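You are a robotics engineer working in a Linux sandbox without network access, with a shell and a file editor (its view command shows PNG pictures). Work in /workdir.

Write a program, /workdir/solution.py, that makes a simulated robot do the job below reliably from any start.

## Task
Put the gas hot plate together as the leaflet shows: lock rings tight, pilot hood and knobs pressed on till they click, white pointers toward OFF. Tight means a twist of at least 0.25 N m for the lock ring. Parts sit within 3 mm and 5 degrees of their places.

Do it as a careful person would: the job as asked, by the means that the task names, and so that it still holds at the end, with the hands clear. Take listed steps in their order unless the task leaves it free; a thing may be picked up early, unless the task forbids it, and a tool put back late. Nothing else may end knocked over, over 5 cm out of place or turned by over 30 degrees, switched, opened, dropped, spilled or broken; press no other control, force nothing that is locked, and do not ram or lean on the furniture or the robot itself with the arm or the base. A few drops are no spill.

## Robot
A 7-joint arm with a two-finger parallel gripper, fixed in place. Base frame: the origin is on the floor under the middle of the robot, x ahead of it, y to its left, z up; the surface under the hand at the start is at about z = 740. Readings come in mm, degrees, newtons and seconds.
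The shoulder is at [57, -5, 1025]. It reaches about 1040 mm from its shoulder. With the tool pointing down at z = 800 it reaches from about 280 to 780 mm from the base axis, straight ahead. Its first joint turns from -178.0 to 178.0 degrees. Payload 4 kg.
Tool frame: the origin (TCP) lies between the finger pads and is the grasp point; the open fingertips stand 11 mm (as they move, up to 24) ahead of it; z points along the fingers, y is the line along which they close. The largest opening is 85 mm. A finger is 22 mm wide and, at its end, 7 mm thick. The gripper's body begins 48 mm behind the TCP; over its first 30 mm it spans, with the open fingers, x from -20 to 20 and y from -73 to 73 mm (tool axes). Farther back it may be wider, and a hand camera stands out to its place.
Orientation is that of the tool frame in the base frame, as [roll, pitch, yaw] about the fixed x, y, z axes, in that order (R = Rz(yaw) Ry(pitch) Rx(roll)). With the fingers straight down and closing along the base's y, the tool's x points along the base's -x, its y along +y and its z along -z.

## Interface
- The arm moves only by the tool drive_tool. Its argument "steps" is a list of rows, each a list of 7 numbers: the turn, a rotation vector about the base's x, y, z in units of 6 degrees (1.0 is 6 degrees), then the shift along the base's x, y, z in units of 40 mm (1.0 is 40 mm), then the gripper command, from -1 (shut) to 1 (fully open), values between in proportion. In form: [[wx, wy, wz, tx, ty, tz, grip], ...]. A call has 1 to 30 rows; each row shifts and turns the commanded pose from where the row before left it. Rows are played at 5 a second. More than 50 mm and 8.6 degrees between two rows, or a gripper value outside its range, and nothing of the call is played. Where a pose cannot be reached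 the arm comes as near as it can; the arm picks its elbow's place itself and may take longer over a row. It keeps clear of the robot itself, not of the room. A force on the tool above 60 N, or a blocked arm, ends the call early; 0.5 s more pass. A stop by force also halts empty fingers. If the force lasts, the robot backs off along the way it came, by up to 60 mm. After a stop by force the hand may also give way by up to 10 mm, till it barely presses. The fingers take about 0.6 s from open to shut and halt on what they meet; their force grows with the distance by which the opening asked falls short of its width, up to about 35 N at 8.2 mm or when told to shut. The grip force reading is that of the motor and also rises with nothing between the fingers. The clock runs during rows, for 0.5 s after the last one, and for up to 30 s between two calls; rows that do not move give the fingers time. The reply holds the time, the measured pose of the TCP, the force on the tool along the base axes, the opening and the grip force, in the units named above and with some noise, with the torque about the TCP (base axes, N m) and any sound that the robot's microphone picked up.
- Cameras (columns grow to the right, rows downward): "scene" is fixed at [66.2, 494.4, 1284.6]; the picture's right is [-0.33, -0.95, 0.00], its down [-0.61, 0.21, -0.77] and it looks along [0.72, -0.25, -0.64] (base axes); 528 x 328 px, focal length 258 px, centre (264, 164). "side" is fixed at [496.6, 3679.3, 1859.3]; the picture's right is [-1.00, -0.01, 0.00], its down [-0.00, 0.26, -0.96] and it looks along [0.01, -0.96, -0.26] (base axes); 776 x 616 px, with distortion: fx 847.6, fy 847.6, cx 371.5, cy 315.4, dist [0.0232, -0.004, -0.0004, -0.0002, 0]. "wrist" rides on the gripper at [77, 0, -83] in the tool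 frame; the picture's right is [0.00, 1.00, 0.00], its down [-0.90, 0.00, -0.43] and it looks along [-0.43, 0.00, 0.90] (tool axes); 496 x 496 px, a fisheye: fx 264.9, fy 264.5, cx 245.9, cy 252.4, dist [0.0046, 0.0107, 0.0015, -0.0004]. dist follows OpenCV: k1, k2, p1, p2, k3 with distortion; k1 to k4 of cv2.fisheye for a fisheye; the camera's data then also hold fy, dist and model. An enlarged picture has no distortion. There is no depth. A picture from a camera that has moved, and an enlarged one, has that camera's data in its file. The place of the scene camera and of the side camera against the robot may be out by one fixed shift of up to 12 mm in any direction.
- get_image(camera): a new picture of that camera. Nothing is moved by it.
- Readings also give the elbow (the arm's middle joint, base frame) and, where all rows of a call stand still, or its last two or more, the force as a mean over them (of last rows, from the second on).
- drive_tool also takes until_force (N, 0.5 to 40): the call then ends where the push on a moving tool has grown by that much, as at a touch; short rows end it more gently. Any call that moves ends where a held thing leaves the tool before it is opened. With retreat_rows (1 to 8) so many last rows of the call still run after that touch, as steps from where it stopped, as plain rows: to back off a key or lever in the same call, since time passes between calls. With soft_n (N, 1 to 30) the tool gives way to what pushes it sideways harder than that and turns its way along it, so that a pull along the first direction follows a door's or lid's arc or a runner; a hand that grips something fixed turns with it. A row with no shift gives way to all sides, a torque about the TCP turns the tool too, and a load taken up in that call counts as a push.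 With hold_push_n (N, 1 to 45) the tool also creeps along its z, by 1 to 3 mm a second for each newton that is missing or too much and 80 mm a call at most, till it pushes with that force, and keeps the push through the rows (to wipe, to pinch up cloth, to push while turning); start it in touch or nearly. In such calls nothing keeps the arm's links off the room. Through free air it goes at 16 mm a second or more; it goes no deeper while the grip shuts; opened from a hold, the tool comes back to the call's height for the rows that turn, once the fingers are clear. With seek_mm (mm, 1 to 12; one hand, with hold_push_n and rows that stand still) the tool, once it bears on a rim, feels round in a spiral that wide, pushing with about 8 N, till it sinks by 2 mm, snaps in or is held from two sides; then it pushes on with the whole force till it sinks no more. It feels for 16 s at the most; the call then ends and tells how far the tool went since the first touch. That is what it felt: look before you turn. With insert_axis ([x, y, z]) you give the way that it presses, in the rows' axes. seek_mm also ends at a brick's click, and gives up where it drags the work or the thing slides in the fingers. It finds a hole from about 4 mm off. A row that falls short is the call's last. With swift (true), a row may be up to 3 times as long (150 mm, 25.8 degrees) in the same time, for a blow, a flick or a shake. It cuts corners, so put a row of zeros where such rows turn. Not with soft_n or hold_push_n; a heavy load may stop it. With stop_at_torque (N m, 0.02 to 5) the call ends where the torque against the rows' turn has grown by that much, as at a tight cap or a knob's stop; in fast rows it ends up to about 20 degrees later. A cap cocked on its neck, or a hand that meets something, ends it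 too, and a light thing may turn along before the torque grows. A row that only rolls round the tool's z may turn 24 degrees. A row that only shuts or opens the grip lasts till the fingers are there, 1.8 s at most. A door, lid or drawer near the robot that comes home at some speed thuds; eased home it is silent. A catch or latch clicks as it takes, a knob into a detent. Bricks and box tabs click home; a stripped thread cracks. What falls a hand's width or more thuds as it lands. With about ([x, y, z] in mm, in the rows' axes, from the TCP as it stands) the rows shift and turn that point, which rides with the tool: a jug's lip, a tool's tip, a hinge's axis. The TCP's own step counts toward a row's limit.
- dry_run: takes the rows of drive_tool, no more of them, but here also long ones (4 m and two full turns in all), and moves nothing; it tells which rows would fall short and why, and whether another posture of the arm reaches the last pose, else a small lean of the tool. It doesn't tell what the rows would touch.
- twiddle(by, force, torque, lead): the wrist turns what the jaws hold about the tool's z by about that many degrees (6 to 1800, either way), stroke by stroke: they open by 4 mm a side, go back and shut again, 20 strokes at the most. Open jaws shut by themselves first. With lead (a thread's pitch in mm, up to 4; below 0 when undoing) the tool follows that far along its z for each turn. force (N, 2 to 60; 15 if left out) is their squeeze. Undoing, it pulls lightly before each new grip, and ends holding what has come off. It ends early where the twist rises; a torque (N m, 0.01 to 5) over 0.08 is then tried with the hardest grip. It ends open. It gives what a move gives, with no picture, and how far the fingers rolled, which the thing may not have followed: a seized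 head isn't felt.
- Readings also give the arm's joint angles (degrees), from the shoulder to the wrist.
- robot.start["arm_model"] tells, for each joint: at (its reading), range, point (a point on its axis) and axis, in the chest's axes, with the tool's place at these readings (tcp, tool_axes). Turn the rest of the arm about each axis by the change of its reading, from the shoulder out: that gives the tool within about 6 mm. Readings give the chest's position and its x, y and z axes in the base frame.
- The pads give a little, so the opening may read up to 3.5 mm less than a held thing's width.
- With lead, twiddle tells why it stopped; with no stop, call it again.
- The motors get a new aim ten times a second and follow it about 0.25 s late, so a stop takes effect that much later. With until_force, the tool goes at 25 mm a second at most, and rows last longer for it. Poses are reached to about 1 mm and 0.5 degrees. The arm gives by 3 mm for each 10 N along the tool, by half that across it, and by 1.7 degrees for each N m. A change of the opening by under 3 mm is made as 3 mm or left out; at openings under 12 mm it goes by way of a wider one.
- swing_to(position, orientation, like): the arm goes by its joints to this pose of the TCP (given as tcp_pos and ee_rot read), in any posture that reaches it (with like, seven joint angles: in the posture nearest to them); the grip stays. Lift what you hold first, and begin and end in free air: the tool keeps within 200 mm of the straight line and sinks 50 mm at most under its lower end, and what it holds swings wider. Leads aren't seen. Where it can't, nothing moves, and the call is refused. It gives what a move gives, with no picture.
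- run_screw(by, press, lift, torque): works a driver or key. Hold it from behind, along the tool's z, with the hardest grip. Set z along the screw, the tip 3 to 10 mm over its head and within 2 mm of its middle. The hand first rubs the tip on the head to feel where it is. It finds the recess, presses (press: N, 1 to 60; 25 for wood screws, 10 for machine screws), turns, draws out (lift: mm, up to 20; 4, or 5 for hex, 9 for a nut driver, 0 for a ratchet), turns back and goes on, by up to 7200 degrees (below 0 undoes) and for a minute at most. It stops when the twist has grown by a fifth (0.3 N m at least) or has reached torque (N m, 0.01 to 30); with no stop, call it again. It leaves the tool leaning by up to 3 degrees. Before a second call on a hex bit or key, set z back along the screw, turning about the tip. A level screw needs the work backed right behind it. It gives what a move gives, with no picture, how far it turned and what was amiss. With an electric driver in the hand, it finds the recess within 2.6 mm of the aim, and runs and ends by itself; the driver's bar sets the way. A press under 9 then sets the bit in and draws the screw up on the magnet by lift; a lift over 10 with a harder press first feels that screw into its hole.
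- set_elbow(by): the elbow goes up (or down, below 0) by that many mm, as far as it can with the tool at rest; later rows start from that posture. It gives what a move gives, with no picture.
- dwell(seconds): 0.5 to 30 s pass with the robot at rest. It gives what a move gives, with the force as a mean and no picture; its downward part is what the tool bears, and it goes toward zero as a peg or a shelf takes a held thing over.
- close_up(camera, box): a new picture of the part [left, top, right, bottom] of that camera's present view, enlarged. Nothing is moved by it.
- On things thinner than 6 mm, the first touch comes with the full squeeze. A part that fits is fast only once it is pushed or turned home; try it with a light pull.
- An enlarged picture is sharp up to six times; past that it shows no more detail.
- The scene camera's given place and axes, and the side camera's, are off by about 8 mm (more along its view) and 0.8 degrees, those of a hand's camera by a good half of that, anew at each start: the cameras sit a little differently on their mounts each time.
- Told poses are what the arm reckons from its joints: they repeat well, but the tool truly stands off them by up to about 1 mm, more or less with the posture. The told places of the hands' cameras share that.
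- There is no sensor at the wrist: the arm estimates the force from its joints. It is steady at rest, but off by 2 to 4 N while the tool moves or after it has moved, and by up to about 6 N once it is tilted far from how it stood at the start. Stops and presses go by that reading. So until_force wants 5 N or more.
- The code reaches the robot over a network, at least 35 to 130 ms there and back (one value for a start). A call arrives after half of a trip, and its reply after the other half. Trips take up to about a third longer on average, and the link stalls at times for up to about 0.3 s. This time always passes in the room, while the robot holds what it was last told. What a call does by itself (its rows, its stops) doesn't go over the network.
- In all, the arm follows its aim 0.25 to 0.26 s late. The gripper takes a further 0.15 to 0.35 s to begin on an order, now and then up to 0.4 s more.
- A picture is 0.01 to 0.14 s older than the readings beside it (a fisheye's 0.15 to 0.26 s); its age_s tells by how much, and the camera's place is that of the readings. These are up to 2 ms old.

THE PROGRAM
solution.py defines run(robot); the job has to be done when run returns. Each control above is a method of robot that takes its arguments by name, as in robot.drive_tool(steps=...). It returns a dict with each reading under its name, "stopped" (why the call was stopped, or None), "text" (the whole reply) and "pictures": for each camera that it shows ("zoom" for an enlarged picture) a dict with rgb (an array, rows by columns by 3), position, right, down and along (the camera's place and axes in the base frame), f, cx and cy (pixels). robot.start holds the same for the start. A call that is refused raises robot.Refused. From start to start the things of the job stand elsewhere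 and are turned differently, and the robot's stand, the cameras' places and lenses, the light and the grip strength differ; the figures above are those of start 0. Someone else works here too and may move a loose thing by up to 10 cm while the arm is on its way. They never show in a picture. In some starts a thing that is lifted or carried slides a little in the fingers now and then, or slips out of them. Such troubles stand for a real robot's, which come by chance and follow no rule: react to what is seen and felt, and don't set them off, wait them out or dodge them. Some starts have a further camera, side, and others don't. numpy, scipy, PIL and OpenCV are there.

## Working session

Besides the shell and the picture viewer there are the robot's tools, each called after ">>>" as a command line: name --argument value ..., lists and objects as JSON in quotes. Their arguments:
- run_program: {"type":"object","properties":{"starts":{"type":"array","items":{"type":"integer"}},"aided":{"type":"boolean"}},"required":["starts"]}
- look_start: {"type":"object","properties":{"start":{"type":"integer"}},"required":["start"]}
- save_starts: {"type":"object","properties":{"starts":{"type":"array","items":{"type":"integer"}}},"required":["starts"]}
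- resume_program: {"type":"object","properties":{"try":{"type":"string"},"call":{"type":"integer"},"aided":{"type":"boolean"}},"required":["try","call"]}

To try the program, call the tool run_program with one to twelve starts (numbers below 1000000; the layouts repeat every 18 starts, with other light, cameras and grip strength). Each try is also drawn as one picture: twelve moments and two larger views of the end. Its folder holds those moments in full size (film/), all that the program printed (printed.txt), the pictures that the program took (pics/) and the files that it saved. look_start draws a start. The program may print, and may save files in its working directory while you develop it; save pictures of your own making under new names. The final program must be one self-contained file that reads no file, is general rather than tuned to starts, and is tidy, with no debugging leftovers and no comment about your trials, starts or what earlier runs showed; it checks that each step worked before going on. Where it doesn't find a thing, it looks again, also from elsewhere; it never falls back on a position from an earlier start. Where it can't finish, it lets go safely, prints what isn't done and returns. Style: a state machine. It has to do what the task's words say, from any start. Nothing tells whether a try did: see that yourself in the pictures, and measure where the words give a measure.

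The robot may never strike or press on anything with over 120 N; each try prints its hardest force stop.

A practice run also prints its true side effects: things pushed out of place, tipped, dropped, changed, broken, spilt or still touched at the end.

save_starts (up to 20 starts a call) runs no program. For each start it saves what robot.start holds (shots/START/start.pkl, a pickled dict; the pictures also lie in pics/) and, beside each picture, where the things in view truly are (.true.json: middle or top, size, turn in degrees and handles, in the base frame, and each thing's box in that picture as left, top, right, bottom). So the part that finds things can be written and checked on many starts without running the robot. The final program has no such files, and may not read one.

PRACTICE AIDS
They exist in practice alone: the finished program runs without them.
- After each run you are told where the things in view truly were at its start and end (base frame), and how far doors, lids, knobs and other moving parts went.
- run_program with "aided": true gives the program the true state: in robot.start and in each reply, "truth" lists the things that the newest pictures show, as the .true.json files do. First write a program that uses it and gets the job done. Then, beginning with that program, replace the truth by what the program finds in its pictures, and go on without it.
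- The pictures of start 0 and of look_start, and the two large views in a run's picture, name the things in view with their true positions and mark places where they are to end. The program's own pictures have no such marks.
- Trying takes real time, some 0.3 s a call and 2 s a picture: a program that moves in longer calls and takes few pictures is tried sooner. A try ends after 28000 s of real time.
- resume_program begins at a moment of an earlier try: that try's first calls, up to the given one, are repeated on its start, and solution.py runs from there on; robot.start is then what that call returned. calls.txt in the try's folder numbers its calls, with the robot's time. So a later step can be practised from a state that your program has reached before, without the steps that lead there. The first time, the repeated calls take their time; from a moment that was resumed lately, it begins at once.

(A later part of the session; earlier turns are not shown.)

```bash
cd /workdir; sed -n '/DROPPED small burner head/,/^LOCATE large burner cap/p' runs/022_start71/out.txt | cut -c1-200; grep -m2 -B7 "TROUBLE the arm fell short" runs/022_start71/out.txt | cut -c1-220 | tail -9; echo; grep -m2 -B5 "TROUBLE the arm fell short" runs/022_start67/out.txt | cut -c1-330; echo;  tac runs/022_start64/out.txt | sed '/DROPPED gas knob/q' | tac | cut -c1-200 | head -24
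```

```text
   DROPPED small burner head at [704.5   6.8 922. ] row 17 of 19
   TROUBLE the part has slipped from the fingers | #492 dwell   999.1 [704.5, 6.8, 922.0] [179.5, -0.2, -0.8] F [-1.4, 0.9, 1.2] T [0.02, -0.19, 0.22] w 0.0 17.3
RECOVER small burner head #492 t=999.1
SEEK small burner head #492 t=999.1
   suspects [(array([674.,  -4., 822.]), 1.91)] [([681.0, 2.0, 833.0], 150)]
LOCATE small burner head #499 t=1012.0
   pic 132 TUMBLED s0.68 d [-5.1 -1.4 -8.1] turn [-148.1  -33.7   85.2] tilt 29.2 err [ -6.3  -1.5 -10. ] true yaw 177.0 tilt 150 foot 810.0
   plan FIT0  1.9 w42 (3,11,31) (-1,-20,-3)
PICK small burner head #506 t=1024.6
   pic 133 head s0.58 d [ 0.2 -0.1  0.1] turn [-0.   0.   0.5] tilt 29.2 err [-6.1 -1.6 -9.9] true yaw 177.0 tilt 150 foot 810.0
   pic 134 head s0.52 d [-0.1 -0.4  0. ] turn [-0.   0.   0.4] tilt 29.2 err [-6.2 -2.  -9.9] true yaw 177.0 tilt 150 foot 810.0
   pic 135 hold s0.63 d [-0.2 -0.4 -0.4] turn [ 0.3  0.5 -0. ] tilt 29.5 err [ -5.9  -2.1 -10.4] true yaw 177.0 tilt 150 foot 854.0
SEAT small burner head #517 t=1042.6
   pic 136 hold s0.58 d [0.  0.  0.1] turn [ 0.  -0.1  0. ] tilt 0.1 err [ -0.6   0.1 -12. ] true yaw 145.0 tilt 180 foot 868.0
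   pic 136 post s0.86 d [-0.5 -0.   0. ] turn [ 0. -0. -0.] tilt 0.0 
   pic 136 post s0.88 d [-0.5 -0.   0. ] turn [ 0.  0. -0.] tilt 0.0 
   feel True left [ 0.28 -0.79  3.64] F [-2.1, 1.9, 2.9] above seat 0.6
CHECK small burner head #527 t=1058.7
   pic 138 head s0.71 d [ 0.8 -0.7  0.2] turn [-0.   0.1  0. ] tilt 0.1 err [  0.3  -0.7 -11.7] true yaw 145.0 tilt 180 foot 832.0
LOCATE large burner cap #531 t=1062.0
--
   pic 194 cap s0.98 d [-0.1  0.1 -0. ] turn [-0. -0.  0.] tilt 0.2 err [-0.7  0.3 -0.8] true yaw -98.0 tilt 0 foot 740.0
   pic 195 hold s0.99 d [-0.7  0.2  0.3] turn [-0.8 -0.1  0. ] tilt 0.6 err [-1.1  0.6 -1.5] true yaw -98.0 tilt 1 foot 784.0
SEAT small burner cap #757 t=1448.1
   pic 196 hold s0.92 d [-0.2  0.  -0.2] turn [-0.1  0.1  0. ] tilt 0.4 err [-1.4  0.  -1.5] true yaw -57.0 tilt 1 foot 870.0
   pic 196 head s0.63 d [ 0.  -0.6  0. ] turn [-0.  0. -0.] tilt 0.0 err [  0.   -0.7 -11.8] true yaw 145.0 tilt 180 foot 832.0
   pic 196 head s0.63 d [ 0.  -0.6  0. ] turn [-0.  0. -0.] tilt 0.0 err [  0.   -0.7 -11.8] true yaw 145.0 tilt 180 foot 832.0
   feel True left [ 0.47 -0.59 20.39] F [-1.8, 0.1, 1.7] above seat 17.4
   TROUBLE the arm fell short | #771 dwell   1465.8 [722.9, 11.8, 883.3] [-179.4, -0.3, -1.4] F [-3.4, 0.0, 10.1] T [0.15, -0.04, 0.04] w 43.2 22.7

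SET_ASIDE lock ring #428 t=776.0
      #430 drive_tool [333.3, 446.2, 824.7] F [1.0, 4.4, -3.6] w 47.2 out of reach, approached as far as the arm can: row 21 (row 21: joint 7 at its end (1 is at the shoulder); short by 1.0 mm and 7.0 degrees)
   feel True left [6.23 0.78 6.26] F [1.3, 3.9, -1.0] above seat 1.7
LOCATE lock ring #439 t=795.5
      #440 drive_tool [334.0, 445.7, 829.7] F [0.7, 4.1, -3.1] w 85.3 out of reach, approached as far as the arm can: row 2 (row 2: joint 7 at its end (1 is at the shoulder); short by 8.0 mm and 0.0 degrees)
   TROUBLE the arm fell short | #441 dwell   797.6 [333.8, 445.8, 829.6] [148.1, 38.2, 144.9] F [0.6, 4.1, -3.0] T [-0.54, -0.26, -0.56] w 85.3 0.1
RECOVER lock ring #441 t=797.6
      #443 drive_tool [333.8, 445.0, 842.2] F [1.7, 4.6, -2.6] w 85.3 out of reach, approached as far as the arm can: row 3 (row 3: joint 7 at its end (1 is at the shoulder); short by 10.0 mm and 1.0 degrees)
   TROUBLE the arm fell short | #444 dwell   800.6 [333.9, 444.9, 842.0] [146.9, 38.1, 144.1] F [1.7, 4.6, -2.6] T [-0.57, -0.09, -0.51] w 85.3 0.0

   DROPPED gas knob at [ 312.5 -451.7  908.5] row 16 of 20
   TROUBLE the part has slipped from the fingers | #979 dwell   1947.7 [312.5, -451.7, 908.5] [-178.5, 9.0, -38.1] F [0.4, -1.7, -1.1] T [-0.09, 0.13, 0.03] w 0.0 23.5
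RECOVER gas knob #979 t=1947.7
SEEK gas knob #979 t=1947.7
   suspects [] [([498.0, -307.0, 827.0], 0), ([309.0, -451.0, 823.0], 0)]
SURVEY gas knob #986 t=1960.4
   loose []
SURVEY gas knob #1092 t=2102.5
   loose []
GIVEUP gas knob
FINISH  #1198 t=2244.7
```

```bash
cd /workdir && wc -l src/*.py && cat dev/build.sh && cat src/h_job.py
```

```text
  214 src/a_geom.py
  200 src/b_parts.py
  227 src/c_vision.py
   93 src/d_plate.py
  211 src/e_find.py
  235 src/f_arm.py
  317 src/g_plan.py
  520 src/h_job.py
 2017 total
#!/bin/bash
cd /workdir; cat src/[a-z]_*.py > solution.py; for f in "$@"; do cat dev/$f >> solution.py; done; python3 -m py_compile solution.py
python3 dev/undef.py
# ---------------------------------------------------------------- the job

TABLE = 740.0                 # as the task tells it; the plate's top is then felt
HOVER = 45.0
TOUCH = 8.0                   # N
RING_PITCH = 1.5
THREAD_START = 2.5            # a ring that sinks nearer than this to its seat has not met the thread
MOST_FASTENINGS, MOST_TROUBLES, MOST_SURVEYS, MOST_STATES = 3, 24, 6, 260
PECKS = [rot_z(137.5 * count)[:, 0] * 0.55 * np.sqrt(count) for count in range(20)]


class State(Enum):
    FIND_PLATE = auto()
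    CALIBRATE = auto()
    SURVEY = auto()
    CHOOSE = auto()
    LOCATE = auto()
    PICK = auto()
    TOW = auto()
    SET_ASIDE = auto()
    SEAT = auto()
    PRESS = auto()
    TIGHTEN = auto()
    CHECK = auto()
    RECOVER = auto()
    SEEK = auto()
    FINISH = auto()


class Job:
    """The state machine: each state is the method of its name, and returns the next state."""

    def __init__(self, robot):
        self.arm = Arm(robot)
        self.reach = self.arm.reach
        self.steps = leaflet_steps()
        self.rough_plate = self.scene = self.planner = None
        self.part = self.plan = None
        self.target = None        # the pose that the present step's part is to end in
        self.part_look = self.plate_look = None   # the aims and pictures that show what a slip has changed
        self.suspects = []        # where a lost part may be
        self.disturbed = set()    # kinds of which one may lie in any way
        self.fastenings = None    # tries that are left to make the part fast, once it is on its socket
        self.fast = False
        self.unsure = []          # fitted parts that neither clicked nor came tight
        self.surveys = 0

    def run(self):
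        state, troubles = State.FIND_PLATE, 0
        for _ in range(MOST_STATES):
            if state is State.FINISH or troubles >= MOST_TROUBLES:
                break
            try:
                state = getattr(self, state.name.lower())()
            except (Trouble, ValueError) as trouble:
                print(f"{state.name}: {trouble}")
                state, troubles = State.RECOVER, troubles + 1
        self.finish()

    @property
    def step(self):
        return self.steps[0]

    @property
    def socket(self):
        return Thing(self.step.socket, self.scene.plate @ Pose(self.step.place))

    # ------------------------------------------------------------ ways and looks

    def within_reach(self, tool):
        return self.reach.drawn_in(tool, 4 if self.arm.hold is None else 20)

    def travel(self, goal):
        """Up, across and down to a pose."""
        arm = self.arm
        load = np.empty((0, 3)) if arm.hold is None else arm.hold @ self.part.kind.skin
        way = self.planner.crossing(arm.polar, goal, max(arm.asked, arm.opening), load)
        if length(way[0].p - arm.aim.p) > 10:
            arm.move(way[0])
        arm.follow(way, 22 if len(load) else 32)
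        if length(goal.p - arm.aim.p) > 0.1:
            arm.move(goal)

    def rise(self, height=HOVER, way=UP):
        if self.arm.aim.p[2] < TABLE + 260:
            self.arm.follow([self.within_reach(self.arm.aim.shifted(far * way)) for far in (6, height)], 12)

    def withdraw(self):
        """Takes the hand up and back toward the robot, into the plain posture."""
        azimuth = self.reach.azimuth(self.scene.plate.p)
        goal = Pose(self.reach.point(azimuth, 420, self.scene.table + 280), tool_axes(azimuth))
        if self.arm.contorted:
            self.rise(goal.p[2] - self.arm.aim.p[2])
            self.arm.swing(goal)
        else:
            self.travel(goal)

    def overlook(self, point, distance, unlike=None):
        """Goes, with open jaws, where the camera looks down on the point; if a view is given, from another side."""
        arm, azimuth, tools = self.arm, self.reach.azimuth(point), []
        for swing, lean, roll in product((0, -50, 50), range(10, 65, 5), (0, -40, 40)):
            tool = arm.aimed_at(point, distance, tool_axes(azimuth + swing, lean) @ rot_z(roll))
            eye = tool @ arm.mount.p
            if (not blocked([self.scene.body], [point], eye).any()
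                    and (unlike is None or angle_between(eye - point, unlike.camera.p - point) > 30)):
                tools.append(tool)
        _, best = self.planner.easiest(tools, OPEN)
        if best is None:
            raise Trouble("there is no pose to look from")
        arm.asked = OPEN
        self.travel(tools[best])

    def scan(self):
        """Takes in a new picture of the loose parts; returns it with the aim from which it was taken."""
        view = self.arm.look()
        self.scene.update(view, list(dict.fromkeys(step.kind for step in self.steps)))
        return self.arm.aim, view

    def overview(self):
        self.overlook(self.scene.body.pose @ [0, -20, 0], 270)
        if self.arm.contorted:
            self.arm.swing(self.arm.aim)
        return self.scan()

    def close_view(self, *things, margin=9.0):
        view = self.arm.zoom(np.vstack([thing.skin[::5] for thing in things]), margin)
        return view.behind([self.scene.body, *self.scene.fitted])

    def held(self):
        return Thing(self.part.kind, self.arm.tool @ self.arm.hold)

    def refit_hold(self, view):
        """Measures how the part sits in the fingers; where that has changed much, chooses its target anew."""
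        arm, plan, expected = self.arm, self.plan, self.held().pose
        fit = fit_held(view, self.part.kind, arm.hold)
        hold, target = arm.tool.inverse() @ fit.pose, plan.target
        if length(fit.pose.turn_to(expected)) > 6 or length(fit.pose.p - expected.p) > 4:
            _, target = self.planner.putting(hold, plan.grip.width + SPARE, plan.targets)
        if fit.support > 0.5:
            arm.hold = hold
        if fit.support <= 0.5 or target is None:
            self.planner.failed.append(self.part.pose @ plan.hold.inverse())
            raise Trouble(f"the {self.part.kind.name} does not sit well in the fingers")
        plan.target = target

    def let_go(self):
        self.part.pose = self.held().pose
        self.arm.hold = None
        self.arm.grip(self.arm.opening + SPARE)

    def leave(self):
        self.let_go()
        self.scene.loose.append(self.part)
        self.rise(HOVER, -self.arm.aim.R[:, 2] if self.plan.purpose is Purpose.TOW else UP)

    def put_down(self, depth):
        """Lowers the part till it touches, and leaves it there."""
        self.arm.feel(self.arm.aim.shifted(-depth * UP), 2, 5)
        self.leave()

    def seated(self, pose, slack=0.0):
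        """Whether this is the pose of the present step's part on its place, or up to `slack` above it."""
        step, plate = self.step, self.scene.plate
        turn = 0 if step.turns is ALL_ROUND else abs(wrap(pose.yaw - plate.yaw, 360 / len(step.turns)))
        offset = plate.local(pose @ step.kind.middle) - step.place - step.seat * UP - step.kind.middle
        return length(offset - np.clip(offset[2], 0, slack) * UP) < 3 and max(pose.tilt, turn) < 5

    def complete_step(self, look):
        self.scene.fitted.append(Thing(self.steps.pop(0).kind, self.target))
        self.plate_look, self.fastenings, self.fast = look, None, False
        return State.CHOOSE

    # ------------------------------------------------------------ finding things

    def find_plate(self):
        start = self.reach.azimuth(self.arm.tool.p) / 2
        for radius, azimuth in product((500, 570), sorted(range(-90, 91, 30), key=lambda a: abs(a - start))):
            self.arm.swing(Pose(self.reach.point(azimuth, radius, TABLE + 290), tool_axes(azimuth, 15)))
            self.rough_plate = find_plate(self.arm.look(), TABLE + PLATE_HEIGHT)
            if self.rough_plate:
                return State.CALIBRATE
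        print("The hot plate was not found.")
        return State.FINISH

    def calibrate(self):
        """Measures the camera's mount and the plate's pose from several sides, and feels the plate's top."""
        arm, azimuth, views = self.arm, self.reach.azimuth(self.rough_plate.p), []
        for roll, lean, distance in (-120, 0, 215), (-60, 15, 240), (0, 0, 200), (60, 15, 240), (120, 0, 215):
            arm.arc(arm.aimed_at(self.rough_plate.p, distance, tool_axes(azimuth, lean) @ rot_z(roll)))
            views.append(arm.look())
        _, plate = calibrate(views, self.rough_plate, arm.mount, 0.05)
        arm.asked = 20
        touch = Pose(plate.p + rot_z(azimuth) @ [-45, 0, tip_reach(arm.asked)], tool_axes(azimuth))
        arm.arc(touch.shifted(60 * UP))
        arm.move(touch.shifted(14 * UP))
        if not arm.feel(touch.shifted(-14 * UP), 2, 6):
            raise Trouble("the plate's top was not felt")
        plate.p[2] = arm.tool.p[2] - tip_reach(arm.opening)
        self.rise(60)
        arm.mount, plate = calibrate(views, plate, arm.mount, 1)
        plate = face_plate(views, plate)
        self.scene = Scene(plate, Palette(views, plate), self.reach.shoulder)
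        self.planner = Planner(self.scene, self.reach)
        return State.SURVEY

    def survey(self):
        """Looks over the table till all parts are known; further from elsewhere if the next one is not."""
        scene, needed = self.scene, Counter(step.kind for step in self.steps)
        self.surveys += 1
        scene.mistaken.clear()
        self.plate_look = self.plate_look or self.overview()
        self.arm.asked = OPEN
        for rounds in ([(520, 280, 15, range(-44, 45, 22)), (680, 320, 32, range(44, -45, -22))],
                       [(430, 260, 10, range(-75, 76, 30)), (620, 250, 22, range(77, -78, -22))],
                       [(370, 250, 0, range(-60, 61, 30)), (780, 330, 42, (66, 50, 34, -34, -50, -66))]):
            for radius, height, lean, offsets in rounds:
                for azimuth in self.reach.azimuth(scene.plate.p) + np.array(offsets):
                    pose = Pose(self.reach.point(azimuth, radius, scene.table + height), tool_axes(azimuth, lean))
                    if self.reach.allows(pose, 12) and np.isfinite(self.planner.crowding(pose, OPEN)):
                        self.travel(pose)
                        self.scan()
                    if not needed - Counter(thing.kind for thing in scene.loose if thing.score > 0.68):
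                        return State.CHOOSE
            if scene.of_kind(self.step.kind) and self.surveys < 3:
                break
        return State.CHOOSE

    def choose(self):
        if not self.steps:
            return State.FINISH
        if self.suspects:
            self.part = self.suspects.pop(0)
            return State.LOCATE
        place = self.scene.plate @ self.step.place

        def merit(thing):
            alone = not any(overlap(thing, other) for other in self.scene.loose if other is not thing)
            return (thing.doubt == 0, alone, min(thing.score, 0.75), -flat_distance(thing.middle, place))

        self.part = max(self.scene.of_kind(self.step.kind), key=merit, default=None)
        if self.part:
            return State.LOCATE
        if self.surveys < MOST_SURVEYS:
            return State.SURVEY
        print(f"The {self.step.kind.name} was not found.")
        return State.FINISH

    def make_out(self, part):
        """The fit of a part that the camera looks down on; from two sides if it does not lie as it was laid out."""
        scene, kind = self.scene, part.kind
        if kind not in self.disturbed:
            fit = examine(self.close_view(part), part, scene.table)
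            if fit.support > 0.55:
                return fit
        seat = scene.plate @ (self.step.place + self.step.seat * UP)
        levels = scene.levels(part) + ([seat[2]] if flat_distance(seat, part.middle) < 30 else [])
        first = self.close_view(part, margin=kind.extent / 2 + 10 + part.doubt)
        likely = sorted(likely_poses(first, part, kind.tilts, levels, kind.extent + part.doubt),
                        key=lambda pose: sunk(kind, pose, scene.plate) > 0.9)
        part = Thing(kind, likely[0])
        self.overlook(part.middle, 280 if kind.large else 215, first)
        second = self.close_view(part, margin=kind.extent / 2 + 20)
        return examine_tumbled([first, second], kind, likely, levels, scene.plate)

    def locate(self):
        """Looks at the part and its neighbours from close by, and plans how to take it."""
        scene, kind = self.scene, self.part.kind
        self.overlook(self.part.middle, 260 if kind.large else 215)
        self.part_look = self.scan()
        sighting = next((thing for thing in scene.of_kind(kind)
                         if flat_distance(thing.middle, self.part.middle) < 45), None)
        if sighting is None and kind not in self.disturbed:
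            return State.CHOOSE
        fit = self.make_out(sighting or self.part)
        if sighting:
            scene.loose.remove(sighting)
        if fit.support < 0.42:
            scene.mistaken += [sighting] if sighting else []
            return State.CHOOSE
        if kind is RING and self.part.pose.tilt > 150 and fit.pose.tilt < 30:
            fit.pose = RING.turned_over(fit.pose)
        self.part, self.suspects = Thing(kind, fit.pose), []
        if kind is self.step.kind and self.seated(fit.pose, self.step.slack * self.step.needs_fastening):
            self.target = Pose(scene.plate @ (self.step.place + self.step.seat * UP), rot_z(fit.pose.yaw))
            self.fastenings = MOST_FASTENINGS
            return self.fastening() if self.step.needs_fastening else self.complete_step(self.overview())
        scene.enter(self.part)
        step = next(step for step in self.steps if step.kind is kind)
        self.plan = self.planner.plan(self.part, step, step is self.step)
        if self.plan:
            return State.PICK
        self.part = scene.blocker(self.part)
        if self.part is None:
            raise Trouble(f"the {kind.name} lies where the hand cannot take it")
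        return State.LOCATE

    def seek(self):
        """Finds where a part has got to, by what has changed since it was taken."""
        scene, kind = self.scene, self.part.kind
        self.disturbed.add(kind)
        self.rise(60)
        self.fastenings, self.arm.asked = None, OPEN
        found = [Thing(kind, self.part.pose, 0.3, 12)]
        for aim, before in self.part_look, self.plate_look:
            self.travel(aim)
            _, now = self.scan()
            found += [scene.suspect(now, pixel, kind, score)
                      for pixel, score in arrivals(before, now, kind, scene.palette, scene.table + 35)]
            found = [thing for thing in found if not scene.gone(now, thing)]
        self.suspects = distinct(found, lambda thing: thing.score)[:4]
        return State.CHOOSE

    # ------------------------------------------------------------ moving a part

    def confirm(self, reach, support):
        """Checks that the part still lies where it was seen, and measures it anew."""
        fit = refit([self.close_view(self.part)], self.part, reach)
        if fit.support < support or flat_distance(fit.pose.p, self.part.pose.p) > 1.5 * reach:
            self.planner.failed.append(self.part.pose @ self.plan.hold.inverse())
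            raise Trouble(f"the {self.part.kind.name} is not where it was")
        self.part.pose = fit.pose

    def reach_in(self, goal, way):
        """Brings the open fingers around a part; what they touch twice is in their way."""
        if self.arm.feel(goal, 4, TOUCH):
            self.arm.move(self.arm.aim.shifted(5 * way))
            if self.arm.feel(goal, 2, TOUCH):
                self.planner.failed.append(goal)
                raise Trouble("the fingers met something")

    def pick(self):
        arm, part, plan = self.arm, self.part, self.plan
        above = self.within_reach((part.pose @ plan.hold.inverse()).shifted(60 * plan.approach))
        if arm.contorted and self.reach.joints(above)[5] < 10:
            self.withdraw()
        arm.asked = plan.grip.width + SPARE
        self.travel(above)
        self.confirm(3, 0.33)
        tool = part.pose @ plan.hold.inverse()
        arm.move(self.within_reach(tool.shifted(30 * plan.approach)))
        self.reach_in(tool, plan.approach)
        self.confirm(2, 0.2)
        arm.grip(0)
        if not max(1.0, plan.grip.width - 4.5) < arm.opening < plan.grip.width + 3.5:
            self.planner.failed.append(tool)
            raise Trouble(f"the jaws closed to {arm.opening:.0f} mm")
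        arm.hold = plan.hold
        self.scene.loose.remove(part)
        if plan.purpose is Purpose.TOW:
            return State.TOW
        self.rise(HOVER, plan.approach)
        self.refit_hold(self.close_view(self.held()))
        return State.SEAT if plan.purpose is Purpose.FIT else State.SET_ASIDE

    def tow(self):
        self.arm.feel(self.plan.target @ self.arm.hold.inverse(), 5, 2 * TOUCH)
        self.leave()
        return State.LOCATE

    def set_aside(self):
        tool = self.plan.target @ self.arm.hold.inverse()
        self.travel(self.within_reach(tool.shifted(HOVER * UP)))
        self.arm.move(tool.shifted(15 * UP))
        self.put_down(19)
        return State.LOCATE if self.part.kind is self.step.kind else State.CHOOSE

    def align(self):
        """From above the socket, measures both it and the held part; returns the part's pose when seated."""
        arm, step, plan, socket = self.arm, self.step, self.plan, self.socket

        def hidden(tool):
            return (blocked([Thing(step.kind, tool @ arm.hold), *self.scene.fitted], socket.skin, tool @ arm.mount.p)
                    | hand_hides(tool.local(socket.skin), arm.mount.p, arm.opening)).sum()

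        self.travel(min((self.within_reach((plan.target @ arm.hold.inverse()).shifted(shift))
                         for shift in grid((0, -14, 14), (0, -14, 14), step.entry + 26)), key=hidden))
        view = self.close_view(self.held(), socket)
        self.refit_hold(view)
        view = view.behind([self.held(), *self.scene.fitted])
        fit = max((refit([view], socket, reach, 0) for reach in (1.5, 3)), key=lambda fit: fit.support)
        return plan.target.shifted((fit.pose.p - socket.pose.p) * [1, 1, 0]) if fit.support > 0.4 else plan.target

    def seat(self):
        """Lowers the part onto its socket; where it bears on a rim, tries again a little to the side."""
        arm, step = self.arm, self.step
        arm.heard = ""
        for count, offset in enumerate(PECKS):
            if count % 5 == 0:
                self.target = self.align()
            tool = (self.target @ arm.hold.inverse()).shifted(offset)
            arm.settle(tool.shifted((step.entry + 3.5) * UP))
            arm.feel(tool.shifted(-3 * UP), 2, TOUCH)
            height = self.held().pose.p[2] - self.target.p[2]
            if step.kind is RING and height < THREAD_START:
                arm.hold, self.part.pose = RING.turned_over(arm.hold), RING.turned_over(self.part.pose)
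                raise Trouble("the ring is the wrong way up for its thread")
            if height < step.slack:
                break
            arm.move(arm.aim.shifted((tool.p[2] + step.entry + 3 - arm.aim.p[2]) * UP), 8)
        else:
            raise Trouble(f"the {step.kind.name} does not go onto its place")
        if step.clicks:
            arm.push(26)
        self.let_go()
        self.fastenings, self.fast = MOST_FASTENINGS, "snap" in arm.heard and step.clicks
        self.rise()
        return self.fastening()

    # ------------------------------------------------------------ making a part fast

    def fastening(self):
        """What comes next for a part that was let go on its socket."""
        if self.fast or not self.step.needs_fastening or not self.fastenings:
            return State.CHECK
        self.fastenings -= 1
        return State.PRESS if self.step.clicks else State.TIGHTEN

    def press(self):
        """Presses on the part's top with shut fingers."""
        arm, top = self.arm, self.target @ (self.part.kind.top * UP)
        tools = [Pose(top, tool_axes(self.reach.azimuth(top), lean) @ rot_z(roll)) @ Pose(-tip_reach(0) * UP)
                 for lean in range(0, 33, 4) for roll in (0, -45, 45, -90, 90)]
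        _, best = self.planner.easiest(tools, 0)
        if best is None:
            raise Trouble("the fitted part is out of reach")
        arm.asked, arm.heard = 0, ""
        self.travel(self.within_reach(tools[best].shifted(30 * UP)))
        arm.settle(tools[best].shifted(12 * UP))
        if arm.feel(tools[best].shifted(-8 * UP), 2, TOUCH):
            arm.push(38)
        self.fast = "snap" in arm.heard
        self.rise()
        return self.fastening()

    def tighten(self):
        """Screws the ring down with the hand on the post's axis, till the twist rises."""
        arm, target = self.arm, self.target
        tips = np.array([*target.p[:2], max(self.part.pose.p[2] + 1.5, target.p[2] + 2.5)])
        tools = (Pose(tips, tool_axes(self.reach.azimuth(tips), lean)) @ Pose(-tip_reach(2 * RING.radius) * UP)
                 for lean in range(9))
        tool = next((tool for tool in tools if self.reach.allows(tool, 2)), None)
        if tool is None:
            raise Trouble("the post is out of reach")
        arm.asked = 2 * RING.radius + SPARE
        self.travel(self.within_reach(tool.shifted(35 * UP)))
        arm.settle(self.reach.drawn_in(tool.shifted(16 * UP), 0))
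        self.reach_in(arm.aim.shifted(tool.p - arm.tool.p), UP)
        arm.heard = ""
        for _ in range(4):
            if arm.call("twiddle", by=720, force=15, torque=0.45 if self.fastenings > 1 else 0.32, lead=RING_PITCH):
                break
        arm.aim, arm.asked = arm.tool, arm.opening
        self.fast = "rose to the torque" in arm.heard
        self.part.pose = target
        self.rise()
        return self.fastening()

    def shows_seated(self):
        """Whether the part shows on its place; a cap is faint against its bowl, and also has to hide its head."""
        kind = self.step.kind.with_inner_edges()
        views = [self.close_view(Thing(kind, self.target))]
        if self.step.kind in CAPS:
            fit = refit(views, Thing(kind, self.target), 3)
            return fit.support > 0.15 and self.seated(fit.pose) and refit(views, self.socket, 3).support < 0.55
        fit = fit_shape(views, kind, self.target, [1.5, 1.5, 2, 3, 3, 4 if kind.symmetry else 0], 3)
        return fit.support > 0.3 and self.seated(fit.pose)

    def check(self):
        """A step is done when its part has clicked or come tight, or else shows on its place."""
        look = self.overview()
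        if not (self.fast or self.shows_seated()):
            print(f"The {self.step.kind.name} does not show on its place.")
            return State.SEEK
        if self.step.needs_fastening and not self.fast:
            self.unsure.append(self.step.kind.name)
        return self.complete_step(look)

    # ------------------------------------------------------------ after a trouble, and the end

    def recover(self):
        """Gets the hand clear; a part that is still held goes back onto the table."""
        arm = self.arm
        arm.rest()
        if arm.lost_hold:
            arm.hold = None
            return State.SEEK
        if arm.hold is None:
            arm.grip(arm.opening + SPARE)
            self.rise()
            if self.scene is None:
                return State.FIND_PLATE
            if arm.contorted:
                self.withdraw()
            return State.CHOOSE if self.fastenings is None else self.fastening()
        self.disturbed.add(self.part.kind)
        if self.plan.purpose in (Purpose.TOW, Purpose.GIVE_BACK):
            self.put_down(250)
            return State.LOCATE
        self.rise(30)
        target = self.planner.free_place(self.held(), arm.hold, arm.opening + SPARE) or self.part.pose
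        self.plan = replace(self.plan, target=target, purpose=Purpose.GIVE_BACK)
        return State.SET_ASIDE

    def finish(self):
        """Lets go of what is held, leaves the hand high and drawn back, and tells how the job stands."""
        try:
            if self.arm.hold is not None:
                self.put_down(250)
            self.rise(20)
            if self.scene:
                self.withdraw()
        except Trouble as trouble:
            print(f"FINISH: {trouble}")
        undone = [f"{name} (on its place, but maybe not fast)" for name in self.unsure]
        undone += [step.kind.name for step in self.steps]
        print("Not done: " + ", ".join(undone) if undone else "The hot plate is put together.")


def run(robot):
    Job(robot).run()
```

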